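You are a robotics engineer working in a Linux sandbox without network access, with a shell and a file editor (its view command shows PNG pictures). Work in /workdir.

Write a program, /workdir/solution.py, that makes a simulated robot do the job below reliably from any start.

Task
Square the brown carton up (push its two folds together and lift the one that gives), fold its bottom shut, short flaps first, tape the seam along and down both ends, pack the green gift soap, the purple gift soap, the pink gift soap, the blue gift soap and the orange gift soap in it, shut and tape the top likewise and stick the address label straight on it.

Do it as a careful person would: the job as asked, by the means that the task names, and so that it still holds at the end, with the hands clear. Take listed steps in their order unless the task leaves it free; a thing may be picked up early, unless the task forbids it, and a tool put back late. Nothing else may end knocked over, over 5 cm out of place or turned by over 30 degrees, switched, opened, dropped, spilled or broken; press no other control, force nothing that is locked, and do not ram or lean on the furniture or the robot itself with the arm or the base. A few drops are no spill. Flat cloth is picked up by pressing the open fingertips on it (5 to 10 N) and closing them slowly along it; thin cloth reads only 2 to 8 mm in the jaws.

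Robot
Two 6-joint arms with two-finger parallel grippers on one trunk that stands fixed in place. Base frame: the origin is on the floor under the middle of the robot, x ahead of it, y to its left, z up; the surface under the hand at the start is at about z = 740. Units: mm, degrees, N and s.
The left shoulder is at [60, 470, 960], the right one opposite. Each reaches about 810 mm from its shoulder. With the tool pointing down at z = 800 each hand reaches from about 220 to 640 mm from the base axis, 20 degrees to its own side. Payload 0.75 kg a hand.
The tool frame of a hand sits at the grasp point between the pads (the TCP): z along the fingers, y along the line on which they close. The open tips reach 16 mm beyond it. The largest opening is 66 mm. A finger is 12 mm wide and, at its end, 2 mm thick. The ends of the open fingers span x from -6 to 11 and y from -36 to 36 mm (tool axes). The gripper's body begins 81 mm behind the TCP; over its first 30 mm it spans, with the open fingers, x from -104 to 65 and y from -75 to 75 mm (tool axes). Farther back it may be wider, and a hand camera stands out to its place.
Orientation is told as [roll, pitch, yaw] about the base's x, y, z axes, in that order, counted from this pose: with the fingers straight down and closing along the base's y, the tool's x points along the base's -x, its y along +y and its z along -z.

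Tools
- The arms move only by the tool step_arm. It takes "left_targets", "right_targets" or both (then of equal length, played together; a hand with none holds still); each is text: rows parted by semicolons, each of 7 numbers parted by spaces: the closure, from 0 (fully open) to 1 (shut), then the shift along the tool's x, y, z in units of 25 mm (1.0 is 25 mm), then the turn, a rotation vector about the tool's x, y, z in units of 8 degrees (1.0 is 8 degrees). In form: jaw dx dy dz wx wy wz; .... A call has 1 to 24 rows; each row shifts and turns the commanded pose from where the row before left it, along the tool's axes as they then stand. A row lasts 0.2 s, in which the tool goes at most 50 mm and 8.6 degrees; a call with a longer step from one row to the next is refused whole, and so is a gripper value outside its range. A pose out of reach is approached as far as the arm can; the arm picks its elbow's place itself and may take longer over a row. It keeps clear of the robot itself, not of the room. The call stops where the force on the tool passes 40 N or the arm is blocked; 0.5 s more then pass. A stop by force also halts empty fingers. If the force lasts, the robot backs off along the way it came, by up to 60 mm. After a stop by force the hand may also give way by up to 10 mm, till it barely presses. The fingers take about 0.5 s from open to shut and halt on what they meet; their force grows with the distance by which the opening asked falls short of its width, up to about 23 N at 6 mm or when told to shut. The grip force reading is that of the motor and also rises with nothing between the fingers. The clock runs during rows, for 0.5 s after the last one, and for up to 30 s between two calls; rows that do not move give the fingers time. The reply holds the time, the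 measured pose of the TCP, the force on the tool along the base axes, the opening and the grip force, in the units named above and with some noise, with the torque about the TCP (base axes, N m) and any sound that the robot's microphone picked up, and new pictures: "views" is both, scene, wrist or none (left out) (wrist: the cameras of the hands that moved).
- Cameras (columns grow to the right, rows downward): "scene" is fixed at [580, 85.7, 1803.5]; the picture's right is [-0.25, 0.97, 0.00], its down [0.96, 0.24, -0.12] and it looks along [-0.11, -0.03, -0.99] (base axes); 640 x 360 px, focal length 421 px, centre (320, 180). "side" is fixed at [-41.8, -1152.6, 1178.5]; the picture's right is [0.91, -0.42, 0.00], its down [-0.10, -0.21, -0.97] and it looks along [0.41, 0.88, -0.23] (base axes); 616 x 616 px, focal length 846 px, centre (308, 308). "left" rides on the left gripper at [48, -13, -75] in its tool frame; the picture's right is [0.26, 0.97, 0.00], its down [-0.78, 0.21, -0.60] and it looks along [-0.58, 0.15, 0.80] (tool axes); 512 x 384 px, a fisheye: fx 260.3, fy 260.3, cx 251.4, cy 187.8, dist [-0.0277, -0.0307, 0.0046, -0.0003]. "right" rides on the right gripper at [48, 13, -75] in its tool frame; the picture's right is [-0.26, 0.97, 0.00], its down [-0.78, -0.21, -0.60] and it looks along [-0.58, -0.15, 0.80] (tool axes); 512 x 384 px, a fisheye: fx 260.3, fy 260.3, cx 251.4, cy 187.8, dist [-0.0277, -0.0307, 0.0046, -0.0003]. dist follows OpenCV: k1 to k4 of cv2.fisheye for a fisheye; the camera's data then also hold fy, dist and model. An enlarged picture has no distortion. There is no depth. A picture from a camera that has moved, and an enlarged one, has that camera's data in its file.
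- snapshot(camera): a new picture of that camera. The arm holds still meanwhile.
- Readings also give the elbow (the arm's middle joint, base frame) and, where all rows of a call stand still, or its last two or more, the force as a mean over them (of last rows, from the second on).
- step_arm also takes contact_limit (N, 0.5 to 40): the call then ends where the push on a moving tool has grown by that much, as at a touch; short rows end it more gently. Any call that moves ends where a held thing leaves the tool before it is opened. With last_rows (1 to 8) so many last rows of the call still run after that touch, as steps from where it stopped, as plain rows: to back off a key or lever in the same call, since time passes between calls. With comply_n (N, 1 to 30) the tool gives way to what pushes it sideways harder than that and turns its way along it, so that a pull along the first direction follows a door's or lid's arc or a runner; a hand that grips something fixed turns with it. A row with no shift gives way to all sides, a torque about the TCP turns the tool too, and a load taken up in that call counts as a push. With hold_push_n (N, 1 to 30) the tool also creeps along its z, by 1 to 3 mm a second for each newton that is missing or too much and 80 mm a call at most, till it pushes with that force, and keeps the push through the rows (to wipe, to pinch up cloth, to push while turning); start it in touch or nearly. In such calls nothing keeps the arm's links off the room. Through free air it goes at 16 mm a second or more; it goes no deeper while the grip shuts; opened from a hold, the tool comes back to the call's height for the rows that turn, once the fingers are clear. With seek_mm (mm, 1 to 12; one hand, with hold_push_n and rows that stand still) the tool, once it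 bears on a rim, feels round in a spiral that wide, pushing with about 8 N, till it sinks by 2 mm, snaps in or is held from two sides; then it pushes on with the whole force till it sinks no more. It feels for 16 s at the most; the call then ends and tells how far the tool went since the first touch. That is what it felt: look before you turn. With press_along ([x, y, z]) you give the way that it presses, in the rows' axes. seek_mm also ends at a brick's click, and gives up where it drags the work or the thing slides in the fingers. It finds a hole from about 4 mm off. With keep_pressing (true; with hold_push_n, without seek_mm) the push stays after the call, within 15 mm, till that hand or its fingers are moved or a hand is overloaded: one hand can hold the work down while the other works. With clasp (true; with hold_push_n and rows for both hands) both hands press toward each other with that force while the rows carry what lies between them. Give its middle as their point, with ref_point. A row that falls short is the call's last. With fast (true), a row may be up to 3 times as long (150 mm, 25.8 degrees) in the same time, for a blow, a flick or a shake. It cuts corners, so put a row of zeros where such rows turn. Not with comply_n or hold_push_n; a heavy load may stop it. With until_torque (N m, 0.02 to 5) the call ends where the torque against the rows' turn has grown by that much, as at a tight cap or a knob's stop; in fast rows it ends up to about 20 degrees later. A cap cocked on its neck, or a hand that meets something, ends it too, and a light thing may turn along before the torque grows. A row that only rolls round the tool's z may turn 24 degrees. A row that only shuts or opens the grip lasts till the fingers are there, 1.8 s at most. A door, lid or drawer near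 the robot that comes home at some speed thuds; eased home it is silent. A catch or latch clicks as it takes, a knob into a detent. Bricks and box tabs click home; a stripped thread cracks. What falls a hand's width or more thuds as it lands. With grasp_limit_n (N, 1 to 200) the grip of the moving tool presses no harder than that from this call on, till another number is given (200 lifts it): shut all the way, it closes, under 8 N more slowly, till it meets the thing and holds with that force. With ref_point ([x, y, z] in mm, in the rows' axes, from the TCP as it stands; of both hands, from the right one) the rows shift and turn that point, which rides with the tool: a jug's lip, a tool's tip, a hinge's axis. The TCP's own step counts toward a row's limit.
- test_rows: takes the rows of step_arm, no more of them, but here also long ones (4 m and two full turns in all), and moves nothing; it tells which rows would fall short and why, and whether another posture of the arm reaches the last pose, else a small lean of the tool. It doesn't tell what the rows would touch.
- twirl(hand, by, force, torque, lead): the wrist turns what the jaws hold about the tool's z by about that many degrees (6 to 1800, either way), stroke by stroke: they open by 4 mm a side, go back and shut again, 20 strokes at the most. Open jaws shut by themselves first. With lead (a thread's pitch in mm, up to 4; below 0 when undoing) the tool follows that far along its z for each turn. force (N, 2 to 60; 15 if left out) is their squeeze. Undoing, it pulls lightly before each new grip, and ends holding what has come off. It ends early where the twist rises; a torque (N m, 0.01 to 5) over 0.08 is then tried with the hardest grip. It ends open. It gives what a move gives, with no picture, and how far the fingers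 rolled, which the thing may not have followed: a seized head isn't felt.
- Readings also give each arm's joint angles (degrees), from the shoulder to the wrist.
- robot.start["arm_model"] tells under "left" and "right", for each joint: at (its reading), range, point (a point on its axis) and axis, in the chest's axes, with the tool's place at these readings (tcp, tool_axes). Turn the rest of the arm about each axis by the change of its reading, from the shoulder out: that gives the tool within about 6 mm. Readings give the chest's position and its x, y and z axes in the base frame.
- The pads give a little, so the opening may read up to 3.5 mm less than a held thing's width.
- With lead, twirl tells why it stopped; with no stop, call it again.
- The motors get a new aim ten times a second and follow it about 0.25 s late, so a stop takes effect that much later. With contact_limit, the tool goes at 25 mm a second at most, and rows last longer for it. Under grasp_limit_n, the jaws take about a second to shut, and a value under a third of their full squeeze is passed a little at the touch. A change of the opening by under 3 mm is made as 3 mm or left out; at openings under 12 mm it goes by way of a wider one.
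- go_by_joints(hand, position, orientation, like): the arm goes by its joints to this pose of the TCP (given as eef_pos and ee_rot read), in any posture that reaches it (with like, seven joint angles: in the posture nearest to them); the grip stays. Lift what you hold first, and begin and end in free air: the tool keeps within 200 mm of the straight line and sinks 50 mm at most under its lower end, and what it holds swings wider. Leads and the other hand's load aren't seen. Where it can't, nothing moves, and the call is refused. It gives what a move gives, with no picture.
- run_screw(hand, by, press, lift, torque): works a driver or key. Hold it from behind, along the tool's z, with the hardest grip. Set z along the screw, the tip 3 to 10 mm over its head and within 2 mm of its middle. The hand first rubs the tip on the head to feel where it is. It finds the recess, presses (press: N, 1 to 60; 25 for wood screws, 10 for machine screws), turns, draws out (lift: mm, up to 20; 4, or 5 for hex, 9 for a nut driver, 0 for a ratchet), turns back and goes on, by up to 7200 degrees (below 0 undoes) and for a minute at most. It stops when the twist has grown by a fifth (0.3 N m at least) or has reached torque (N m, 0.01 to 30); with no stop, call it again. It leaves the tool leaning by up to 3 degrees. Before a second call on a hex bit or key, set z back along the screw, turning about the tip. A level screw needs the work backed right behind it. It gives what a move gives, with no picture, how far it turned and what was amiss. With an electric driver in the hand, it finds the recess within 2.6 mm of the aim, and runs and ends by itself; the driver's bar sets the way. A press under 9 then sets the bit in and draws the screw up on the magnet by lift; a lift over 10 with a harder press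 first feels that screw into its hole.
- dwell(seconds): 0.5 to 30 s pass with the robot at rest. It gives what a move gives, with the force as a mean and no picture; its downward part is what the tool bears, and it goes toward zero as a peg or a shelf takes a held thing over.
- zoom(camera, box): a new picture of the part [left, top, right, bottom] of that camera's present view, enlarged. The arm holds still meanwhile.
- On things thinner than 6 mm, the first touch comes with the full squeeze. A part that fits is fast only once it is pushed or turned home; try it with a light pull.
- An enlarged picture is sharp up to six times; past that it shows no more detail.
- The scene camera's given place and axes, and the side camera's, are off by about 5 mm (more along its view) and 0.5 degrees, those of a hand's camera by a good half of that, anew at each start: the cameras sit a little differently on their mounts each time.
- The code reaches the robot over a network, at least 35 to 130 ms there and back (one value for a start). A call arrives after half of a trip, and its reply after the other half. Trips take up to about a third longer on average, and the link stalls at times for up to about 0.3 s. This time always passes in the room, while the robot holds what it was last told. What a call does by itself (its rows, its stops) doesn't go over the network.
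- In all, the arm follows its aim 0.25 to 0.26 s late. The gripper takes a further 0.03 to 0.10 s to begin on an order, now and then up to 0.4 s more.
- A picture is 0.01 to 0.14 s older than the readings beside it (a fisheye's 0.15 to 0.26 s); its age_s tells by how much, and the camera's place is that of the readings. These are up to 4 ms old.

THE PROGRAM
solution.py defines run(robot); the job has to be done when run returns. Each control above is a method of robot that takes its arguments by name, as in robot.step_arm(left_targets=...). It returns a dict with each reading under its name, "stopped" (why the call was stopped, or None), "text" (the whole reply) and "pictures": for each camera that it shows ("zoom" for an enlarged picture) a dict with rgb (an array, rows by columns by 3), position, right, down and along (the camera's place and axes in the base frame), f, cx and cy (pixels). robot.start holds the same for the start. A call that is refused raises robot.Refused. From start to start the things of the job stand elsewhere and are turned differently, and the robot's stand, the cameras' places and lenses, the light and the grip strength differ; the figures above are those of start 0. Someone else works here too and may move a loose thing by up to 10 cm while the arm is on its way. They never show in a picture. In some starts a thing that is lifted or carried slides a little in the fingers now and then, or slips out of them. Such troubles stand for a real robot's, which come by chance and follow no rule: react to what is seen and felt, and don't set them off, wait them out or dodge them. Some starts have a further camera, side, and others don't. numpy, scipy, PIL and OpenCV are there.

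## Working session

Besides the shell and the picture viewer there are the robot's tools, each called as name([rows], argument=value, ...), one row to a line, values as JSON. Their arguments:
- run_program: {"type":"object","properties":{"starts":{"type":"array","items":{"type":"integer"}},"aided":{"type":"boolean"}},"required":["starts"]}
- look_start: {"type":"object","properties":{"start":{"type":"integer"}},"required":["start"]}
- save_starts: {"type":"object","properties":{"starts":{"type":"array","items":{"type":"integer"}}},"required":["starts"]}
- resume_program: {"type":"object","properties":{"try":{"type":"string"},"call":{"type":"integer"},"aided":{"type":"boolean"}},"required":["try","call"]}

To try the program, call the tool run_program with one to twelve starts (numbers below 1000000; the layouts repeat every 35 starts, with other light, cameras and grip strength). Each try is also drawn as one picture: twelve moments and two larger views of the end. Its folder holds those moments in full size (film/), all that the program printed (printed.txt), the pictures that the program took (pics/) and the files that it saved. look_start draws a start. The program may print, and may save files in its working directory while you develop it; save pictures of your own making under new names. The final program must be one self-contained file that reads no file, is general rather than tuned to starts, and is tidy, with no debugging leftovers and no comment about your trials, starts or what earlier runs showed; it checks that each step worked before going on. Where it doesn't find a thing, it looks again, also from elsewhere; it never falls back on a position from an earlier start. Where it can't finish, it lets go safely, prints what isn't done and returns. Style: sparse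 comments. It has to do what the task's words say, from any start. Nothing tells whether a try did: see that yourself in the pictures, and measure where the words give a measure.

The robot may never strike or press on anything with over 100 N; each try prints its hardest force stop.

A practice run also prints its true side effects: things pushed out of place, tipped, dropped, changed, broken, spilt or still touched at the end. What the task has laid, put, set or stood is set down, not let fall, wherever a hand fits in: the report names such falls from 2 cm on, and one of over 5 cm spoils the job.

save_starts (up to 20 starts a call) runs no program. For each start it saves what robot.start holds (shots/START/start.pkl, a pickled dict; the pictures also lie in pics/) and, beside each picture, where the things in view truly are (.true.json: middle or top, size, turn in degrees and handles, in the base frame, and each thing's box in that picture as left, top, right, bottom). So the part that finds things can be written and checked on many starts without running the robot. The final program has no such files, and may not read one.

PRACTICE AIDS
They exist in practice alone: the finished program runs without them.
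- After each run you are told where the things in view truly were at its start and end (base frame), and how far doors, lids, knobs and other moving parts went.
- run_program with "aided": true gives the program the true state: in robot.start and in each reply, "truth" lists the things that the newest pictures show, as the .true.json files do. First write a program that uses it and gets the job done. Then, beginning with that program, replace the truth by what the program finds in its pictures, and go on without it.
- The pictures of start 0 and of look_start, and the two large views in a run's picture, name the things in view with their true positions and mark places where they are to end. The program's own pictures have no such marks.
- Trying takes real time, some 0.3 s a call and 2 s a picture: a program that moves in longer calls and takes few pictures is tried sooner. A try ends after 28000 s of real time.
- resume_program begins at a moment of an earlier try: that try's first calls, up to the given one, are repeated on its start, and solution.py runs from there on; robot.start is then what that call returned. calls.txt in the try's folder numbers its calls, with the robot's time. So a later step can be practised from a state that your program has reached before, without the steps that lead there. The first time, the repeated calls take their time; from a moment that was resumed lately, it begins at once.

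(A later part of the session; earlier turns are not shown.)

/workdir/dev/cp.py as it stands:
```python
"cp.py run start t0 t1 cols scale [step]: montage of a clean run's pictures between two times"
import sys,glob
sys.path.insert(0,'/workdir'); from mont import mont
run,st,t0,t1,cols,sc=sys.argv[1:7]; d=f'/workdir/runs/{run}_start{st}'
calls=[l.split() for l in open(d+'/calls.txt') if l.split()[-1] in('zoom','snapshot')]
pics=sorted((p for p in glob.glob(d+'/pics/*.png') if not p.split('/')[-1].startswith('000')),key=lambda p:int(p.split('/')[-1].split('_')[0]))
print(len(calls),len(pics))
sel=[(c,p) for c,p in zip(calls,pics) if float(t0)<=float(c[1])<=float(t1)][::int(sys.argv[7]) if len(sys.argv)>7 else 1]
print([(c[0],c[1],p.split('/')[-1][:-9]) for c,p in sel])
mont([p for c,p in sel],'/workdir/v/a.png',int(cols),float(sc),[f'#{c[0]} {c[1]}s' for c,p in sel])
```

run_program(starts=[208,209,210,211,212,213,214,215,217,218,219,220])

```text
start 208: the program ran to its end; ended at 1534 s after 885 calls; force stops 1, the hardest at 40 N; side effects: none; picture: runs/162_start208/film.png
truly, at the start (base frame, mm): brown carton middle [475.0, 168.0, 742.0], turned -76.0 degrees; green gift soap middle [422.0, 378.0, 764.0], turned -2.0 degrees; brown carton inside top [436.0, 159.0, 818.0], turned -76.0 degrees; purple gift soap middle [532.0, 369.0, 764.0], turned -9.0 degrees; pink gift soap middle [429.0, 463.0, 764.0], turned -7.0 degrees; blue gift soap middle [539.0, 454.0, 764.0], turned 0.0 degrees; orange gift soap middle [491.0, 543.0, 764.0], turned -3.0 degrees; address label middle [416.0, -311.0, 824.0], turned -90.0 degrees; brown carton back bottom flap middle [430.0, 3.0, 751.0], turned to 0.0 degrees (shut 90.0, open 0.0);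 brown carton front bottom flap middle [393.0, 148.0, 742.0], turned to 0.0 degrees (shut 90.0, open 0.0); brown carton back wall middle [511.0, 23.0, 751.0], turned to 178.0 degrees (shut 90.0, open 0.0); brown carton left bottom flap middle [389.0, 183.0, 748.0], turned to 0.0 degrees (shut 90.0, open 0.0); brown carton left wall middle [466.0, 202.0, 748.0], turned to 2.0 degrees (shut 90.0, open 0.0); soap board middle [484.0, 458.0, 744.0], turned -5.0 degrees; brown carton back top flap middle [592.0, 43.0, 751.0], turned to 0.0 degrees (shut 90.0, open 0.0); red tape gun middle [504.0, -185.0, 778.0], turned 0.0 degrees
truly, at the end (base frame, mm): brown carton middle [378.0, -39.0, 787.0], turned 141.0 degrees; green gift soap middle [456.0, -38.0, 762.0], turned -129.0 degrees; brown carton inside top [426.0, 20.0, 748.0], turned 141.0 degrees; purple gift soap middle [356.0, 44.0, 762.0], turned -131.0 degrees; pink gift soap middle [408.0, 2.0, 758.0], turned -129.0 degrees; blue gift soap middle [452.0, -29.0, 792.0], turned -128.0 degrees; orange gift soap middle [365.0, 37.0, 792.0], turned -124.0 degrees; address label middle [402.0, -2.0, 836.0], turned -128.0 degrees
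truly, parts that move: brown carton back bottom flap turns from 90 (shut) to 0 (open) degrees: 0 at the start, -3.1 to 90.4 on the way, 90 at the end; brown carton front bottom flap turns from 90 (shut) to 0 (open) degrees: 0 at the start, -4.7 to 90.3 on the way, 90 at the end; brown carton back wall turns from 90 (shut) to 0 (open) degrees: 178 at the start, 45 to 178 on the way, 92.4 at the end; brown carton left bottom flap turns from 90 (shut) to 0 (open) degrees: 0 at the start, 0 to 146.8 on the way, 89.7 at the end; brown carton left wall turns from 90 (shut) to 0 (open) degrees: 2 at the start, 2 to 135 on the way, 87.6 at the end; brown carton back top flap turns from 90 (shut) to 0 (open) degrees: 0 at the start, -56.2 to 90.3 on the way, 88.8 at the end; brown carton left top flap turns from 90 (shut) to 0 (open) degrees: 0 at the start, 0 to 105.1 on the way, 89.7 at the end; brown carton front top flap turns from 90 (shut) to 0 (open) degrees: 0 at the start, -52.9 to 90.3 on the way, 89 at the end
The carton is packed, taped and labelled.

start 209: the program ran to its end; ended at 1439 s after 861 calls; force stops 0; side effects: none; picture: runs/162_start209/film.png
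truly, at the start (base frame, mm): brown carton middle [422.0, 12.0, 743.0], turned -82.0 degrees; green gift soap middle [340.0, 246.0, 764.0], turned 12.0 degrees; brown carton inside top [383.0, 7.0, 820.0], turned -82.0 degrees; purple gift soap middle [449.0, 264.0, 764.0], turned 5.0 degrees; pink gift soap middle [327.0, 330.0, 764.0], turned 7.0 degrees; blue gift soap middle [435.0, 348.0, 764.0], turned 14.0 degrees; orange gift soap middle [367.0, 423.0, 764.0], turned 11.0 degrees; address label middle [365.0, -435.0, 824.0], turned -91.0 degrees; brown carton front bottom flap middle [339.0, 0.0, 743.0], turned to -0.0 degrees (shut 90.0, open 0.0); brown carton left bottom flap middle [338.0, 36.0, 749.0], turned to 0.0 degrees (shut 90.0, open 0.0); brown carton left wall middle [417.0, 47.0, 749.0], turned to 2.0 degrees (shut 90.0, open 0.0); brown carton back bottom flap middle [361.0, -148.0, 754.0], turned to 0.0 degrees (shut 90.0, open 0.0); brown carton back wall middle [444.0, -136.0, 754.0], turned to 178.0 degrees (shut 90.0, open 0.0); brown carton right bottom flap middle [370.0, -182.0, 748.0], turned to 0.4 degrees (shut 90.0, open 0.0); brown carton left top flap middle [496.0, 58.0, 749.0], turned to 0.1 degrees (shut 90.0, open 0.0); brown carton front top flap middle [505.0, 24.0, 743.0], turned to 0.1 degrees (shut 90.0, open 0.0)
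truly, at the end (base frame, mm): brown carton middle [331.0, -155.0, 787.0], turned 141.0 degrees; green gift soap middle [423.0, -150.0, 762.0], turned 51.0 degrees; brown carton inside top [379.0, -95.0, 748.0], turned 141.0 degrees; purple gift soap middle [316.0, -68.0, 762.0], turned 56.0 degrees; pink gift soap middle [370.0, -109.0, 758.0], turned 53.0 degrees; blue gift soap middle [413.0, -141.0, 792.0], turned 52.0 degrees; orange gift soap middle [326.0, -76.0, 792.0], turned 52.0 degrees; address label middle [360.0, -122.0, 835.0], turned -129.0 degrees
truly, parts that move: brown carton front bottom flap turns from 90 (shut) to 0 (open) degrees: -0 at the start, -6.3 to 90.4 on the way, 90 at the end; brown carton left bottom flap turns from 90 (shut) to 0 (open) degrees: 0 at the start, 0 to 152.9 on the way, 89.7 at the end; brown carton left wall turns from 90 (shut) to 0 (open) degrees: 2 at the start, 2 to 135 on the way, 90.1 at the end; brown carton back bottom flap turns from 90 (shut) to 0 (open) degrees: 0 at the start, -3.2 to 90.4 on the way, 90 at the end; brown carton back wall turns from 90 (shut) to 0 (open) degrees: 178 at the start, 45 to 178 on the way, 89.9 at the end; brown carton right bottom flap turns from 90 (shut) to 0 (open) degrees: 0.4 at the start, 0.4 to 142.5 on the way, 89.7 at the end; brown carton left top flap turns from 90 (shut) to 0 (open) degrees: 0.1 at the start, 0 to 105.6 on the way, 90 at the end; brown carton front top flap turns from 90 (shut) to 0 (open) degrees: 0.1 at the start, -54.8 to 90.3 on the way, 90.3 at the end
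The carton is packed, taped and labelled.

start 210: the program ran to its end; ended at 1869 s after 1139 calls; force stops 0; side effects: none; picture: runs/162_start210/film.png
truly, at the start (base frame, mm): brown carton middle [495.0, 65.0, 742.0], turned -90.0 degrees; green gift soap middle [445.0, 365.0, 764.0], turned -87.0 degrees; brown carton inside top [455.0, 65.0, 818.0], turned -90.0 degrees; purple gift soap middle [445.0, 255.0, 764.0], turned -94.0 degrees; pink gift soap middle [530.0, 365.0, 764.0], turned -92.0 degrees; blue gift soap middle [530.0, 255.0, 764.0], turned -85.0 degrees; orange gift soap middle [615.0, 310.0, 764.0], turned -88.0 degrees; address label middle [435.0, -421.0, 824.0], turned -90.0 degrees; brown carton back bottom flap middle [411.0, -85.0, 751.0], turned to 0.0 degrees (shut 90.0, open 0.0); brown carton back wall middle [495.0, -85.0, 751.0], turned to 178.0 degrees (shut 90.0, open 0.0); brown carton front bottom flap middle [411.0, 65.0, 742.0], turned to 0.0 degrees (shut 90.0, open 0.0); brown carton left bottom flap middle [415.0, 100.0, 748.0], turned to 0.0 degrees (shut 90.0, open 0.0); brown carton left wall middle [495.0, 100.0, 748.0], turned to 2.0 degrees (shut 90.0, open 0.0); brown carton back top flap middle [579.0, -85.0, 751.0], turned to 0.0 degrees (shut 90.0, open 0.0); soap board middle [530.0, 310.0, 744.0], turned -90.0 degrees; brown carton front top flap middle [579.0, 65.0, 742.0], turned to 0.0 degrees (shut 90.0, open 0.0)
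truly, at the end (base frame, mm): brown carton middle [372.0, -136.0, 787.0], turned 139.0 degrees; green gift soap middle [457.0, -132.0, 762.0], turned -131.0 degrees; brown carton inside top [422.0, -78.0, 748.0], turned 139.0 degrees; purple gift soap middle [355.0, -45.0, 762.0], turned -130.0 degrees; pink gift soap middle [406.0, -89.0, 758.0], turned -130.0 degrees; blue gift soap middle [447.0, -125.0, 792.0], turned -134.0 degrees; orange gift soap middle [367.0, -50.0, 792.0], turned -128.0 degrees; address label middle [395.0, -101.0, 835.0], turned -132.0 degrees
truly, parts that move: brown carton back bottom flap turns from 90 (shut) to 0 (open) degrees: 0 at the start, -2.2 to 90.3 on the way, 90 at the end; brown carton back wall turns from 90 (shut) to 0 (open) degrees: 178 at the start, 45 to 178 on the way, 92.3 at the end; brown carton front bottom flap turns from 90 (shut) to 0 (open) degrees: 0 at the start, -7.5 to 90.3 on the way, 90 at the end; brown carton left bottom flap turns from 90 (shut) to 0 (open) degrees: 0 at the start, 0 to 152.9 on the way, 89.7 at the end; brown carton left wall turns from 90 (shut) to 0 (open) degrees: 2 at the start, 2 to 135 on the way, 87.7 at the end; brown carton back top flap turns from 90 (shut) to 0 (open) degrees: 0 at the start, -56.2 to 90.3 on the way, 90.2 at the end; brown carton front top flap turns from 90 (shut) to 0 (open) degrees: 0 at the start, -52.6 to 90.3 on the way, 90.1 at the end; brown carton left top flap turns from 90 (shut) to 0 (open) degrees: 0 at the start, 0 to 105.5 on the way, 89.8 at the end
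Trying again: the pink soap is not well in the jaws
The carton is packed, taped and labelled.

start 211: the program ran to its end; ended at 428 s after 205 calls; force stops 2, the hardest at 40 N; side effects: none; picture: runs/162_start211/film.png
truly, at the start (base frame, mm): brown carton middle [351.0, 13.0, 742.0], turned -88.0 degrees; green gift soap middle [484.0, 169.0, 764.0], turned 5.0 degrees; brown carton inside top [311.0, 12.0, 818.0], turned -88.0 degrees; purple gift soap middle [594.0, 173.0, 764.0], turned -2.0 degrees; pink gift soap middle [481.0, 254.0, 764.0], turned 0.0 degrees; blue gift soap middle [591.0, 258.0, 764.0], turned 7.0 degrees; orange gift soap middle [533.0, 341.0, 764.0], turned 4.0 degrees; address label middle [325.0, -515.0, 824.0], turned -91.0 degrees; brown carton back wall middle [355.0, -137.0, 751.0], turned to 178.0 degrees (shut 90.0, open 0.0); brown carton left wall middle [350.0, 48.0, 748.0], turned to 2.0 degrees (shut 90.0, open 0.0); brown carton back bottom flap middle [271.0, -139.0, 751.0], turned to 0.0 degrees (shut 90.0, open 0.0); brown carton front bottom flap middle [267.0, 10.0, 742.0], turned to 0.0 degrees (shut 90.0, open 0.0); brown carton back top flap middle [439.0, -135.0, 751.0], turned to 0.0 degrees (shut 90.0, open 0.0); brown carton left bottom flap middle [270.0, 46.0, 748.0], turned to 0.0 degrees (shut 90.0, open 0.0); brown carton right wall middle [356.0, -173.0, 744.0], turned to 2.0 degrees (shut 90.0, open 0.0); brown carton front top flap middle [435.0, 15.0, 742.0], turned to 0.0 degrees (shut 90.0, open 0.0)
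truly, at the end (base frame, mm): brown carton middle [359.0, -24.0, 742.0], turned -100.0 degrees; green gift soap middle [484.0, 169.0, 764.0], turned 5.0 degrees; brown carton inside top [320.0, -17.0, 818.0], turned -100.0 degrees; purple gift soap middle [594.0, 173.0, 764.0], turned -2.0 degrees; pink gift soap middle [481.0, 254.0, 764.0], turned 0.0 degrees; blue gift soap middle [591.0, 258.0, 764.0], turned 7.0 degrees; orange gift soap middle [533.0, 341.0, 764.0], turned 4.0 degrees; address label middle [325.0, -515.0, 824.0], turned -91.0 degrees; label feeder middle [351.0, -515.0, 786.0], turned -91.0 degrees; tape board middle [406.0, -451.0, 744.0], turned -91.0 degrees
truly, parts that move: brown carton back wall turns from 90 (shut) to 0 (open) degrees: 178 at the start, 45 to 178 on the way, 120.7 at the end; brown carton left wall turns from 90 (shut) to 0 (open) degrees: 2 at the start, 2 to 135 on the way, 59.3 at the end; brown carton back bottom flap turns from 90 (shut) to 0 (open) degrees: 0 at the start, -0.6 to 4.1 on the way, 1.6 at the end; brown carton front bottom flap turns from 90 (shut) to 0 (open) degrees: 0 at the start, -4 to 8 on the way, 1.3 at the end; brown carton back top flap turns from 90 (shut) to 0 (open) degrees: 0 at the start, 0 to 0.2 on the way, 0.2 at the end; brown carton left bottom flap turns from 90 (shut) to 0 (open) degrees: 0 at the start, 0 to 0.4 on the way, 0.4 at the end; brown carton right wall turns from 90 (shut) to 0 (open) degrees: 2 at the start, 2 to 135 on the way, 89.1 at the end; brown carton front top flap turns from 90 (shut) to 0 (open) degrees: 0 at the start, 0 to 1.1 on the way, 1 at the end
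Trying again: stopped in row 5 (left hand): the force on the tool passed its limit at 40 N (the readings are from after the stop); the commanded pose is now the measured one
Trying again: go_by_joints was refused: it found no way there; nothing moved
Trying again: the flap is not in the jaws
Trying again: the flap is not in the jaws
Trying again: the flap is not in the jaws
Giving up: the flap is not in the jaws. Not done: stand it bottom up; fold the bottom's short flaps; fold the bottom's long flaps; tape the bottom; turn the carton over; move it to the soaps; break its flaps in; pack the green soap; pack the purple soap; pack the pink soap; pack the blue soap; pack the orange soap; spread its flaps; move it back; fold the top; tape the top; stick the label on

start 212: the program ran to its end; ended at 1524 s after 866 calls; force stops 1, the hardest at 40 N; side effects: none; picture: runs/162_start212/film.png
truly, at the start (base frame, mm): brown carton middle [445.0, 83.0, 742.0], turned -113.0 degrees; green gift soap middle [426.0, 421.0, 764.0], turned -81.0 degrees; brown carton inside top [409.0, 99.0, 818.0], turned -113.0 degrees; purple gift soap middle [437.0, 312.0, 764.0], turned -88.0 degrees; pink gift soap middle [510.0, 431.0, 764.0], turned -86.0 degrees; blue gift soap middle [522.0, 321.0, 764.0], turned -79.0 degrees; orange gift soap middle [601.0, 385.0, 764.0], turned -82.0 degrees; address label middle [410.0, -429.0, 824.0], turned -92.0 degrees; brown carton back wall middle [386.0, -54.0, 751.0], turned to 178.0 degrees (shut 90.0, open 0.0); brown carton back bottom flap middle [309.0, -21.0, 751.0], turned to 0.0 degrees (shut 90.0, open 0.0); brown carton right bottom flap middle [299.0, -55.0, 744.0], turned to -0.0 degrees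 (shut 90.0, open 0.0); brown carton back top flap middle [463.0, -87.0, 751.0], turned to 0.0 degrees (shut 90.0, open 0.0); brown carton front bottom flap middle [368.0, 117.0, 742.0], turned to 0.0 degrees (shut 90.0, open 0.0); brown carton left bottom flap middle [386.0, 147.0, 748.0], turned to 0.0 degrees (shut 90.0, open 0.0); brown carton left wall middle [459.0, 116.0, 748.0], turned to 2.0 degrees (shut 90.0, open 0.0); brown carton front top flap middle [522.0, 50.0, 742.0], turned to 0.0 degrees (shut 90.0, open 0.0)
truly, at the end (base frame, mm): brown carton middle [343.0, -151.0, 787.0], turned 137.0 degrees; green gift soap middle [428.0, -158.0, 762.0], turned -131.0 degrees; brown carton inside top [396.0, -95.0, 748.0], turned 137.0 degrees; purple gift soap middle [331.0, -66.0, 762.0], turned -134.0 degrees; pink gift soap middle [379.0, -109.0, 758.0], turned -133.0 degrees; blue gift soap middle [416.0, -152.0, 792.0], turned -136.0 degrees; orange gift soap middle [338.0, -71.0, 792.0], turned -132.0 degrees; address label middle [370.0, -119.0, 835.0], turned -133.0 degrees
truly, parts that move: brown carton back wall turns from 90 (shut) to 0 (open) degrees: 178 at the start, 45 to 178 on the way, 91.5 at the end; brown carton back bottom flap turns from 90 (shut) to 0 (open) degrees: 0 at the start, -1.7 to 90.4 on the way, 90 at the end; brown carton right bottom flap turns from 90 (shut) to 0 (open) degrees: -0 at the start, -0 to 152.9 on the way, 89.7 at the end; brown carton back top flap turns from 90 (shut) to 0 (open) degrees: 0 at the start, -59.2 to 90.3 on the way, 90.2 at the end; brown carton front bottom flap turns from 90 (shut) to 0 (open) degrees: 0 at the start, -3.5 to 90.3 on the way, 90 at the end; brown carton left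 bottom flap turns from 90 (shut) to 0 (open) degrees: 0 at the start, 0 to 150.2 on the way, 89.7 at the end; brown carton left wall turns from 90 (shut) to 0 (open) degrees: 2 at the start, 2 to 135 on the way, 88.5 at the end; brown carton front top flap turns from 90 (shut) to 0 (open) degrees: 0 at the start, -54.8 to 90.3 on the way, 90.2 at the end
Trying again: stopped in row 6 (left hand): the force on the tool passed its limit at 40 N (the readings are from after the stop); the commanded pose is now the measured one
The carton is packed, taped and labelled.

start 213: the program ran to its end; ended at 1471 s after 895 calls; force stops 0; side effects: none; picture: runs/162_start213/film.png
truly, at the start (base frame, mm): brown carton middle [445.0, 65.0, 742.0], turned -90.0 degrees; green gift soap middle [340.0, 258.0, 764.0], turned -5.0 degrees; brown carton inside top [405.0, 65.0, 818.0], turned -90.0 degrees; purple gift soap middle [449.0, 242.0, 764.0], turned -12.0 degrees; pink gift soap middle [352.0, 342.0, 764.0], turned -10.0 degrees; blue gift soap middle [461.0, 326.0, 764.0], turned -3.0 degrees; orange gift soap middle [419.0, 418.0, 764.0], turned -6.0 degrees; address label middle [362.0, -396.0, 824.0], turned -90.0 degrees; brown carton back bottom flap middle [361.0, -85.0, 751.0], turned to 0.0 degrees (shut 90.0, open 0.0); brown carton front bottom flap middle [361.0, 65.0, 742.0], turned to 0.0 degrees (shut 90.0, open 0.0); brown carton left bottom flap middle [365.0, 100.0, 748.0], turned to 0.0 degrees (shut 90.0, open 0.0); soap board middle [407.0, 334.0, 744.0], turned -8.0 degrees; brown carton back wall middle [445.0, -85.0, 751.0], turned to 178.0 degrees (shut 90.0, open 0.0); brown carton left wall middle [445.0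, 100.0, 748.0], turned to 2.0 degrees (shut 90.0, open 0.0); brown carton back top flap middle [529.0, -85.0, 751.0], turned to 0.0 degrees (shut 90.0, open 0.0); brown carton front top flap middle [529.0, 65.0, 742.0], turned to 0.0 degrees (shut 90.0, open 0.0)
truly, at the end (base frame, mm): brown carton middle [354.0, -119.0, 787.0], turned 144.0 degrees; green gift soap middle [439.0, -110.0, 762.0], turned -126.0 degrees; brown carton inside top [400.0, -57.0, 748.0], turned 144.0 degrees; purple gift soap middle [333.0, -31.0, 762.0], turned -125.0 degrees; pink gift soap middle [385.0, -73.0, 758.0], turned -126.0 degrees; blue gift soap middle [431.0, -105.0, 792.0], turned -120.0 degrees; orange gift soap middle [344.0, -35.0, 792.0], turned -128.0 degrees; address label middle [379.0, -83.0, 835.0], turned -126.0 degrees
truly, parts that move: brown carton back bottom flap turns from 90 (shut) to 0 (open) degrees: 0 at the start, -1.6 to 90.3 on the way, 90 at the end; brown carton front bottom flap turns from 90 (shut) to 0 (open) degrees: 0 at the start, -7.7 to 90.3 on the way, 90 at the end; brown carton left bottom flap turns from 90 (shut) to 0 (open) degrees: 0 at the start, 0 to 152.2 on the way, 89.7 at the end; brown carton back wall turns from 90 (shut) to 0 (open) degrees: 178 at the start, 45 to 178 on the way, 92.1 at the end; brown carton left wall turns from 90 (shut) to 0 (open) degrees: 2 at the start, 2 to 135 on the way, 87.9 at the end; brown carton back top flap turns from 90 (shut) to 0 (open) degrees: 0 at the start, -59.5 to 90.3 on the way, 90.2 at the end; brown carton front top flap turns from 90 (shut) to 0 (open) degrees: 0 at the start, -54.2 to 90.3 on the way, 90.3 at the end; brown carton left top flap turns from 90 (shut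) to 0 (open) degrees: 0 at the start, 0 to 105.8 on the way, 89.9 at the end
The carton is packed, taped and labelled.

start 214: the program ran to its end; ended at 1531 s after 861 calls; force stops 0; side effects: none; picture: runs/162_start214/film.png
truly, at the start (base frame, mm): brown carton middle [445.0, 102.0, 742.0], turned -100.0 degrees; green gift soap middle [506.0, 351.0, 764.0], turned 96.0 degrees; brown carton inside top [406.0, 109.0, 818.0], turned -100.0 degrees; purple gift soap middle [501.0, 461.0, 764.0], turned 89.0 degrees; pink gift soap middle [421.0, 347.0, 764.0], turned 91.0 degrees; blue gift soap middle [416.0, 457.0, 764.0], turned 98.0 degrees; orange gift soap middle [334.0, 398.0, 764.0], turned 95.0 degrees; address label middle [380.0, -380.0, 824.0], turned -91.0 degrees; label feeder middle [406.0, -380.0, 786.0], turned -91.0 degrees; soap board middle [418.0, 402.0, 744.0], turned 93.0 degrees; tape board middle [461.0, -315.0, 744.0], turned -91.0 degrees; red tape gun middle [471.0, -255.0, 778.0], turned -1.0 degrees; brown carton left bottom flap middle [373.0, 150.0, 748.0], turned to 0.0 degrees (shut 90.0, open 0.0); brown carton left wall middle [452.0, 136.0, 748.0], turned to 2.0 degrees (shut 90.0, open 0.0); brown carton front bottom flap middle [363.0, 116.0, 742.0], turned to 0.0 degrees (shut 90.0, open 0.0)
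truly, at the end (base frame, mm): brown carton middle [345.0, -112.0, 787.0], turned 140.0 degrees; green gift soap middle [431.0, -109.0, 762.0], turned 50.0 degrees; brown carton inside top [394.0, -54.0, 748.0], turned 140.0 degrees; purple gift soap middle [327.0, -28.0, 762.0], turned 52.0 degrees; pink gift soap middle [382.0, -67.0, 758.0], turned 50.0 degrees; blue gift soap middle [423.0, -99.0, 792.0], turned 52.0 degrees; orange gift soap middle [343.0, -31.0, 792.0], turned 44.0 degrees; address label middle [370.0, -77.0, 835.0], turned -131.0 degrees
truly, parts that move: brown carton left bottom flap turns from 90 (shut) to 0 (open) degrees: 0 at the start, -0.2 to 155.1 on the way, 89.7 at the end; brown carton left wall turns from 90 (shut) to 0 (open) degrees: 2 at the start, 2 to 135 on the way, 88.5 at the end; brown carton front bottom flap turns from 90 (shut) to 0 (open) degrees: 0 at the start, -4.4 to 90.4 on the way, 90 at the end; brown carton left top flap turns from 90 (shut) to 0 (open) degrees: 0 at the start, 0 to 105.6 on the way, 89.9 at the end; brown carton front top flap turns from 90 (shut) to 0 (open) degrees: 0 at the start, -54.7 to 90.3 on the way, 90.3 at the end; brown carton back top flap turns from 90 (shut) to 0 (open) degrees: 0 at the start, -58.7 to 90.3 on the way, 90.2 at the end; brown carton back wall turns from 90 (shut) to 0 (open) degrees: 178 at the start, 45 to 178 on the way, 91.5 at the end; brown carton back bottom flap turns from 90 (shut) to 0 (open) degrees: 0 at the start, -1.6 to 90.4 on the way, 90 at the end
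Trying again: something is in the left hand's way
Trying again: stopped in row 6 (left hand): the held thing left the tool; the commanded pose is now the measured one
The carton is packed, taped and labelled.

start 215: the program ran to its end; ended at 1404 s after 845 calls; force stops 1, the hardest at 40 N; side effects: none; picture: runs/162_start215/film.png
truly, at the start (base frame, mm): brown carton middle [496.0, 58.0, 742.0], turned -104.0 degrees; green gift soap middle [394.0, 383.0, 764.0], turned -72.0 degrees; brown carton inside top [457.0, 68.0, 818.0], turned -104.0 degrees; purple gift soap middle [423.0, 276.0, 764.0], turned -79.0 degrees; pink gift soap middle [476.0, 405.0, 764.0], turned -77.0 degrees; blue gift soap middle [505.0, 299.0, 764.0], turned -70.0 degrees; orange gift soap middle [572.0, 374.0, 764.0], turned -73.0 degrees; address label middle [421.0, -417.0, 824.0], turned -90.0 degrees; brown carton back bottom flap middle [377.0, -66.0, 751.0], turned to 0.0 degrees (shut 90.0, open 0.0); brown carton front bottom flap middle [414.0, 79.0, 742.0], turned to 0.0 degrees (shut 90.0, open 0.0); brown carton left bottom flap middle [427.0, 112.0, 748.0], turned to 0.0 degrees (shut 90.0, open 0.0); brown carton back wall middle [459.0, -87.0, 751.0], turned to 178.0 degrees (shut 90.0, open 0.0); soap board middle [490.0, 352.0, 744.0], turned -75.0 degrees; brown carton left wall middle [504.0, 92.0, 748.0], turned to 2.0 degrees (shut 90.0, open 0.0); brown carton back top flap middle [540.0, -108.0, 751.0], turned to 0.0 degrees (shut 90.0, open 0.0); brown carton front top flap middle [577.0, 38.0, 742.0], turned to 0.0 degrees (shut 90.0, open 0.0)
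truly, at the end (base frame, mm): brown carton middle [375.0, -135.0, 787.0], turned 139.0 degrees; green gift soap middle [466.0, -137.0, 762.0], turned -131.0 degrees; brown carton inside top [425.0, -77.0, 748.0], turned 139.0 degrees; purple gift soap middle [367.0, -48.0, 762.0], turned -131.0 degrees; pink gift soap middle [417.0, -93.0, 758.0], turned -130.0 degrees; blue gift soap middle [460.0, -129.0, 792.0], turned -128.0 degrees; orange gift soap middle [376.0, -56.0, 792.0], turned -132.0 degrees; address label middle [399.0, -99.0, 837.0], turned -131.0 degrees
truly, parts that move: brown carton back bottom flap turns from 90 (shut) to 0 (open) degrees: 0 at the start, -1.6 to 90.4 on the way, 90 at the end; brown carton front bottom flap turns from 90 (shut) to 0 (open) degrees: 0 at the start, -4.4 to 90.3 on the way, 90 at the end; brown carton left bottom flap turns from 90 (shut) to 0 (open) degrees: 0 at the start, 0 to 152.3 on the way, 89.7 at the end; brown carton back wall turns from 90 (shut) to 0 (open) degrees: 178 at the start, 45 to 178 on the way, 91.6 at the end; brown carton left wall turns from 90 (shut) to 0 (open) degrees: 2 at the start, 2 to 135 on the way, 88.4 at the end; brown carton back top flap turns from 90 (shut) to 0 (open) degrees: 0 at the start, -59.3 to 90.3 on the way, 87.3 at the end; brown carton front top flap turns from 90 (shut) to 0 (open) degrees: 0 at the start, -54.7 to 90.3 on the way, 87.4 at the end; brown carton left top flap turns from 90 (shut) to 0 (open) degrees: 0 at the start, -0.1 to 105.6 on the way, 89.6 at the end
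The carton is packed, taped and labelled.

start 217: the program ran to its end; ended at 1440 s after 840 calls; force stops 0; side effects: none; picture: runs/162_start217/film.png
truly, at the start (base frame, mm): brown carton middle [411.0, 112.0, 742.0], turned -91.0 degrees; green gift soap middle [371.0, 313.0, 764.0], turned -2.0 degrees; brown carton inside top [371.0, 113.0, 818.0], turned -91.0 degrees; purple gift soap middle [481.0, 304.0, 764.0], turned -9.0 degrees; pink gift soap middle [378.0, 398.0, 764.0], turned -7.0 degrees; blue gift soap middle [488.0, 388.0, 764.0], turned 0.0 degrees; orange gift soap middle [441.0, 478.0, 764.0], turned -3.0 degrees; address label middle [374.0, -345.0, 824.0], turned -90.0 degrees; label feeder middle [400.0, -345.0, 786.0], turned -90.0 degrees; soap board middle [433.0, 393.0, 744.0], turned -5.0 degrees; tape board middle [454.0, -279.0, 744.0], turned -90.0 degrees; red tape gun middle [462.0, -219.0, 778.0], turned 0.0 degrees; brown carton left bottom flap middle [332.0, 149.0, 748.0], turned to 0.0 degrees (shut 90.0, open 0.0); brown carton left wall middle [412.0, 147.0, 748.0], turned to 2.0 degrees (shut 90.0, open 0.0)
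truly, at the end (base frame, mm): brown carton middle [353.0, -75.0, 787.0], turned 144.0 degrees; green gift soap middle [435.0, -68.0, 762.0], turned -127.0 degrees; brown carton inside top [398.0, -13.0, 748.0], turned 144.0 degrees; purple gift soap middle [332.0, 10.0, 762.0], turned -125.0 degrees; pink gift soap middle [386.0, -28.0, 758.0], turned -126.0 degrees; blue gift soap middle [432.0, -59.0, 792.0], turned -124.0 degrees; orange gift soap middle [340.0, 2.0, 792.0], turned -117.0 degrees; address label middle [376.0, -40.0, 835.0], turned -126.0 degrees
truly, parts that move: brown carton left bottom flap turns from 90 (shut) to 0 (open) degrees: 0 at the start, -0.1 to 155.8 on the way, 89.7 at the end; brown carton left wall turns from 90 (shut) to 0 (open) degrees: 2 at the start, 2 to 135 on the way, 88.9 at the end; brown carton left top flap turns from 90 (shut) to 0 (open) degrees: 0 at the start, 0 to 105.7 on the way, 89.9 at the end; brown carton front top flap turns from 90 (shut) to 0 (open) degrees: 0 at the start, -56.2 to 90.3 on the way, 90.3 at the end; brown carton front bottom flap turns from 90 (shut) to 0 (open) degrees: 0 at the start, -6.9 to 90.3 on the way, 90 at the end; brown carton back top flap turns from 90 (shut) to 0 (open) degrees: 0 at the start, -59.9 to 90.3 on the way, 90.2 at the end; brown carton back wall turns from 90 (shut) to 0 (open) degrees: 178 at the start, 45 to 178 on the way, 91.1 at the end; brown carton right wall turns from 90 (shut) to 0 (open) degrees: 2 at the start, 2 to 135 on the way, 88.9 at the end
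The carton is packed, taped and labelled.

start 218: the program ran to its end; ended at 1429 s after 849 calls; force stops 0; side effects: none; picture: runs/162_start218/film.png
truly, at the start (base frame, mm): brown carton middle [486.0, 84.0, 742.0], turned -88.0 degrees; green gift soap middle [355.0, 440.0, 764.0], turned -98.0 degrees; brown carton inside top [446.0, 83.0, 818.0], turned -88.0 degrees; purple gift soap middle [334.0, 332.0, 764.0], turned -105.0 degrees; pink gift soap middle [438.0, 424.0, 764.0], turned -103.0 degrees; blue gift soap middle [417.0, 316.0, 764.0], turned -96.0 degrees; orange gift soap middle [511.0, 354.0, 764.0], turned -99.0 degrees; address label middle [391.0, -383.0, 824.0], turned -90.0 degrees; brown carton back bottom flap middle [408.0, -69.0, 751.0], turned to 0.0 degrees (shut 90.0, open 0.0); brown carton front bottom flap middle [402.0, 81.0, 742.0], turned to 0.0 degrees (shut 90.0, open 0.0); brown carton left bottom flap middle [404.0, 116.0, 748.0], turned to 0.0 degrees (shut 90.0, open 0.0); brown carton right bottom flap middle [414.0, -104.0, 744.0], turned to -0.0 degrees (shut 90.0, open 0.0); brown carton back wall middle [492.0, -65.0, 751.0], turned to 178.0 degrees (shut 90.0, open 0.0); brown carton left wall middle [484.0, 119.0, 748.0], turned to 2.0 degrees (shut 90.0, open 0.0); brown carton back top flap middle [576.0, -62.0, 751.0], turned to 0.0 degrees (shut 90.0, open 0.0); soap board middle [428.0, 370.0, 744.0], turned -101.0 degrees
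truly, at the end (base frame, mm): brown carton middle [355.0, -114.0, 787.0], turned 144.0 degrees; green gift soap middle [433.0, -107.0, 762.0], turned -124.0 degrees; brown carton inside top [400.0, -51.0, 748.0], turned 144.0 degrees; purple gift soap middle [326.0, -33.0, 762.0], turned -122.0 degrees; pink gift soap middle [380.0, -72.0, 758.0], turned -126.0 degrees; blue gift soap middle [428.0, -102.0, 792.0], turned -124.0 degrees; orange gift soap middle [340.0, -39.0, 792.0], turned -127.0 degrees; address label middle [377.0, -75.0, 835.0], turned -126.0 degrees
truly, parts that move: brown carton back bottom flap turns from 90 (shut) to 0 (open) degrees: 0 at the start, -1.6 to 90.3 on the way, 90 at the end; brown carton front bottom flap turns from 90 (shut) to 0 (open) degrees: 0 at the start, -4.5 to 90.4 on the way, 90 at the end; brown carton left bottom flap turns from 90 (shut) to 0 (open) degrees: 0 at the start, 0 to 154.9 on the way, 89.7 at the end; brown carton right bottom flap turns from 90 (shut) to 0 (open) degrees: -0 at the start, -0 to 145.6 on the way, 89.7 at the end; brown carton back wall turns from 90 (shut) to 0 (open) degrees: 178 at the start, 45 to 178 on the way, 92.4 at the end; brown carton left wall turns from 90 (shut) to 0 (open) degrees: 2 at the start, 2 to 135 on the way, 87.6 at the end; brown carton back top flap turns from 90 (shut) to 0 (open) degrees: 0 at the start, -58.8 to 90.3 on the way, 90.2 at the end; brown carton front top flap turns from 90 (shut) to 0 (open) degrees: 0 at the start, -52.2 to 90.3 on the way, 90.2 at the end
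The carton is packed, taped and labelled.

start 219: the program ran to its end; ended at 458 s after 230 calls; force stops 1, the hardest at 40 N; side effects: none; picture: runs/162_start219/film.png
truly, at the start (base frame, mm): brown carton middle [451.0, 45.0, 742.0], turned -80.0 degrees; green gift soap middle [569.0, 422.0, 764.0], turned -177.0 degrees; brown carton inside top [412.0, 38.0, 818.0], turned -80.0 degrees; purple gift soap middle [459.0, 421.0, 764.0], turned 176.0 degrees; pink gift soap middle [569.0, 337.0, 764.0], turned 178.0 degrees; blue gift soap middle [459.0, 336.0, 764.0], turned -175.0 degrees; orange gift soap middle [514.0, 252.0, 764.0], turned -178.0 degrees; address label middle [423.0, -426.0, 824.0], turned -90.0 degrees; brown carton front bottom flap middle [369.0, 31.0, 742.0], turned to 0.0 degrees (shut 90.0, open 0.0); brown carton back bottom flap middle [394.0, -117.0, 751.0], turned to 0.0 degrees (shut 90.0, open 0.0); brown carton left bottom flap middle [366.0, 66.0, 748.0], turned to 0.0 degrees (shut 90.0, open 0.0); brown carton back wall middle [477.0, -103.0, 751.0], turned to 178.0 degrees (shut 90.0, open 0.0); brown carton left wall middle [445.0, 80.0, 748.0], turned to 2.0 degrees (shut 90.0, open 0.0); brown carton front top flap middle [534.0, 60.0, 742.0], turned to 0.0 degrees (shut 90.0, open 0.0); brown carton back top flap middle [560.0, -88.0, 751.0], turned to 0.0 degrees (shut 90.0, open 0.0); brown carton left top flap middle [524.0, 94.0, 748.0], turned to 0.0 degrees (shut 90.0, open 0.0)
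truly, at the end (base frame, mm): brown carton middle [359.0, 43.0, 742.0], turned -92.0 degrees; green gift soap middle [569.0, 422.0, 764.0], turned -177.0 degrees; brown carton inside top [319.0, 44.0, 818.0], turned -92.0 degrees; purple gift soap middle [459.0, 421.0, 764.0], turned 176.0 degrees; pink gift soap middle [569.0, 337.0, 764.0], turned 178.0 degrees; blue gift soap middle [459.0, 336.0, 764.0], turned -175.0 degrees; orange gift soap middle [514.0, 252.0, 764.0], turned -178.0 degrees; address label middle [423.0, -426.0, 824.0], turned -90.0 degrees
truly, parts that move: brown carton front bottom flap turns from 90 (shut) to 0 (open) degrees: 0 at the start, -3 to 6.9 on the way, 1.1 at the end; brown carton back bottom flap turns from 90 (shut) to 0 (open) degrees: 0 at the start, -1.5 to 1.4 on the way, 1.4 at the end; brown carton left bottom flap turns from 90 (shut) to 0 (open) degrees: 0 at the start, -1 to 1.1 on the way, -0.7 at the end; brown carton back wall turns from 90 (shut) to 0 (open) degrees: 178 at the start, 46 to 178 on the way, 128 at the end; brown carton left wall turns from 90 (shut) to 0 (open) degrees: 2 at the start, 2 to 134 on the way, 52 at the end; brown carton front top flap turns from 90 (shut) to 0 (open) degrees: 0 at the start, 0 to 5.2 on the way, 1 at the end; brown carton back top flap turns from 90 (shut) to 0 (open) degrees: 0 at the start, 0 to 0.3 on the way, 0.3 at the end; brown carton left top flap turns from 90 (shut) to 0 (open) degrees: 0 at the start, -0.9 to 0.8 on the way, -0.9 at the end
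Trying again: stopped in row 7 (left hand): the force on the tool passed its limit at 40 N (the readings are from after the stop); the commanded pose is now the measured one
Trying again: the flap is not in the jaws
Trying again: the flap is not in the jaws
Trying again: the flap is not in the jaws
Giving up: the flap is not in the jaws. Not done: stand it bottom up; fold the bottom's short flaps; fold the bottom's long flaps; tape the bottom; turn the carton over; move it to the soaps; break its flaps in; pack the green soap; pack the purple soap; pack the pink soap; pack the blue soap; pack the orange soap; spread its flaps; move it back; fold the top; tape the top; stick the label on

start 220: the program ran to its end; ended at 1562 s after 890 calls; force stops 0; side effects: none; picture: runs/162_start220/film.png
truly, at the start (base frame, mm): brown carton middle [453.0, -69.0, 742.0], turned -92.0 degrees; green gift soap middle [342.0, 292.0, 764.0], turned -90.0 degrees; brown carton inside top [413.0, -68.0, 818.0], turned -92.0 degrees; purple gift soap middle [336.0, 183.0, 764.0], turned -97.0 degrees; pink gift soap middle [427.0, 288.0, 764.0], turned -95.0 degrees; blue gift soap middle [421.0, 178.0, 764.0], turned -88.0 degrees; orange gift soap middle [509.0, 229.0, 764.0], turned -91.0 degrees; address label middle [366.0, -528.0, 824.0], turned -90.0 degrees; soap board middle [424.0, 233.0, 744.0], turned -93.0 degrees; brown carton left bottom flap middle [374.0, -31.0, 748.0], turned to 0.0 degrees (shut 90.0, open 0.0); brown carton left wall middle [454.0, -34.0, 748.0], turned to 2.0 degrees (shut 90.0, open 0.0); brown carton front bottom flap middle [369.0, -66.0, 742.0], turned to 0.0 degrees (shut 90.0, open 0.0); brown carton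 back bottom flap middle [364.0, -216.0, 751.0], turned to 0.0 degrees (shut 90.0, open 0.0); brown carton left top flap middle [534.0, -37.0, 748.0], turned to 0.0 degrees (shut 90.0, open 0.0); brown carton right bottom flap middle [366.0, -251.0, 744.0], turned to -0.0 degrees (shut 90.0, open 0.0); brown carton back wall middle [448.0, -219.0, 751.0], turned to 178.0 degrees (shut 90.0, open 0.0)
truly, at the end (base frame, mm): brown carton middle [341.0, -177.0, 787.0], turned 133.0 degrees; green gift soap middle [424.0, -191.0, 762.0], turned -136.0 degrees; brown carton inside top [397.0, -124.0, 748.0], turned 133.0 degrees; purple gift soap middle [335.0, -93.0, 762.0], turned -135.0 degrees; pink gift soap middle [378.0, -137.0, 758.0], turned -137.0 degrees; blue gift soap middle [423.0, -176.0, 792.0], turned -130.0 degrees; orange gift soap middle [343.0, -99.0, 792.0], turned -135.0 degrees; address label middle [371.0, -145.0, 835.0], turned -136.0 degrees; label feeder middle [392.0, -528.0, 786.0], turned -90.0 degrees
truly, parts that move: brown carton left bottom flap turns from 90 (shut) to 0 (open) degrees: 0 at the start, 0 to 149.2 on the way, 89.7 at the end; brown carton left wall turns from 90 (shut) to 0 (open) degrees: 2 at the start, 2 to 135 on the way, 87.9 at the end; brown carton front bottom flap turns from 90 (shut) to 0 (open) degrees: 0 at the start, -4.3 to 90.3 on the way, 90 at the end; brown carton back bottom flap turns from 90 (shut) to 0 (open) degrees: 0 at the start, -2.1 to 90.4 on the way, 90 at the end; brown carton left top flap turns from 90 (shut) to 0 (open) degrees: 0 at the start, 0 to 105.8 on the way, 89.9 at the end; brown carton right bottom flap turns from 90 (shut) to 0 (open) degrees: -0 at the start, -0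 to 153.6 on the way, 89.7 at the end; brown carton back wall turns from 90 (shut) to 0 (open) degrees: 178 at the start, 45 to 178 on the way, 92.1 at the end; brown carton right wall turns from 90 (shut) to 0 (open) degrees: 2 at the start, 2 to 135 on the way, 87.9 at the end
Trying again: the purple soap is not well in the jaws
The carton is packed, taped and labelled.
```

```bash
cd /workdir; for s in 211 219 212; do echo $s; sed -n 95,175p runs/162_start$s/calls.txt | awk '{printf "%s:%s:%s  ",$1,$2,substr($4,1,2)} END{print ""}'; done; python3 dev/cp.py 162 211 150 430 5 0.55; cp v/a.png v/b.png; python3 dev/cp.py 162 219 150 460 5 0.55
```

```text
211
95:155.6:st  96:156.3:st  97:157.3:st  98:158.5:st  99:159.4:st  100:160.4:st  101:161.8:st  102:162.8:st  103:164.3:st  104:166.1:st  105:166.2:zo  106:172.9:st  107:174.9:st  108:175.8:st  109:176.6:st  110:177.4:st  111:178.2:st  112:178.9:st  113:179.7:st  114:180.4:st  115:181.2:st  116:182.0:st  117:182.8:st  118:183.5:st  119:184.3:st  120:185.1:st  121:186.4:st  122:187.4:st  123:188.5:st  124:190.5:st  125:192.0:st  126:193.8:st  127:195.6:st  128:197.3:st  129:199.1:st  130:200.9:st  131:202.7:st  132:204.4:st  133:206.2:st  134:207.6:st  135:220.1:dw  136:223.1:st  137:224.5:st  138:226.9:st  139:227.8:st  140:228.8:st  141:230.6:st  142:232.2:st  143:233.5:st  144:235.0:st  145:236.2:st  146:237.8:st  147:239.8:st  148:241.0:st  149:242.9:st  150:243.7:go  151:244.5:go  152:249.9:st  153:252.8:st  154:252.9:zo  155:275.9:st  156:278.1:st  157:279.5:st  158:280.5:st  159:281.4:st  160:283.6:st  161:284.6:st  162:285.5:st  163:287.5:st  164:289.3:st  165:294.7:st  166:296.4:st  167:296.4:zo  168:320.4:st  169:322.1:st  170:323.3:st  171:324.3:st  172:325.2:st  173:327.4:st  174:328.4:st  175:330.3:st  
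219
95:169.4:st  96:170.3:st  97:171.1:st  98:171.8:st  99:172.7:st  100:173.5:st  101:174.2:st  102:175.0:st  103:175.7:st  104:176.5:st  105:177.2:st  106:178.0:st  107:178.8:st  108:179.5:st  109:180.3:st  110:181.2:st  111:182.4:st  112:183.4:st  113:184.3:st  114:185.7:st  115:186.6:st  116:187.6:st  117:189.2:st  118:190.9:st  119:191.0:zo  120:198.2:st  121:200.2:st  122:200.9:st  123:201.7:st  124:202.5:st  125:203.2:st  126:204.0:st  127:204.8:st  128:205.5:st  129:206.3:st  130:207.0:st  131:207.8:st  132:208.6:st  133:209.3:st  134:210.1:st  135:210.8:st  136:211.6:st  137:213.2:st  138:214.1:st  139:216.1:st  140:217.6:st  141:219.4:st  142:221.3:st  143:223.1:st  144:224.8:st  145:226.6:st  146:228.3:st  147:230.1:st  148:231.9:st  149:233.2:st  150:245.8:dw  151:248.8:st  152:250.1:st  153:252.5:st  154:253.4:st  155:254.4:st  156:256.0:st  157:257.6:st  158:258.9:st  159:260.7:st  160:261.9:st  161:263.6:st  162:265.6:st  163:266.4:go  164:267.1:go  165:272.7:st  166:274.5:st  167:274.5:zo  168:298.7:st  169:301.1:st  170:302.4:st  171:303.4:st  172:305.1:st  173:305.9:st  174:306.6:st  175:307.6:st  
212
95:164.2:st  96:165.3:st  97:167.2:st  98:169.1:st  99:169.2:zo  100:177.4:st  101:179.5:st  102:180.5:st  103:181.6:st  104:182.4:st  105:183.3:st  106:184.1:st  107:185.0:st  108:185.8:st  109:186.7:st  110:187.5:st  111:188.4:st  112:189.2:st  113:190.1:st  114:190.9:st  115:191.8:st  116:192.6:st  117:193.5:st  118:195.3:st  119:196.4:st  120:197.5:st  121:199.5:st  122:201.2:st  123:203.0:st  124:205.1:st  125:206.9:st  126:208.8:st  127:210.7:st  128:212.6:st  129:214.6:st  130:216.5:st  131:217.9:st  132:230.6:dw  133:233.6:st  134:235.1:st  135:237.3:st  136:238.4:st  137:239.5:st  138:241.1:st  139:242.8:st  140:244.2:st  141:246.1:st  142:247.3:st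  143:249.2:st  144:251.3:st  145:252.2:go  146:253.1:go  147:258.8:st  148:261.1:st  149:261.2:zo  150:285.7:st  151:286.9:st  152:288.4:st  153:289.4:st  154:290.6:st  155:292.8:st  156:293.9:st  157:294.9:st  158:297.1:st  159:302.6:st  160:303.6:st  161:304.7:st  162:305.7:st  163:307.8:st  164:309.5:st  165:310.9:st  166:316.4:st  167:317.7:st  168:317.8:zo  169:326.6:st  170:327.6:st  171:328.9:st  172:329.9:st  173:331.0:st  174:335.9:st  175:337.3:st  
22 22
[('105', '166.2', '129'), ('154', '252.9', '186'), ('167', '296.4', '201'), ('179', '339.3', '215'), ('192', '383.2', '230')]
23 23
[('89', '157.2', '112'), ('119', '191.0', '145'), ('167', '274.5', '200'), ('182', '320.8', '217'), ('199', '368.7', '236'), ('215', '414.0', '254')]
```

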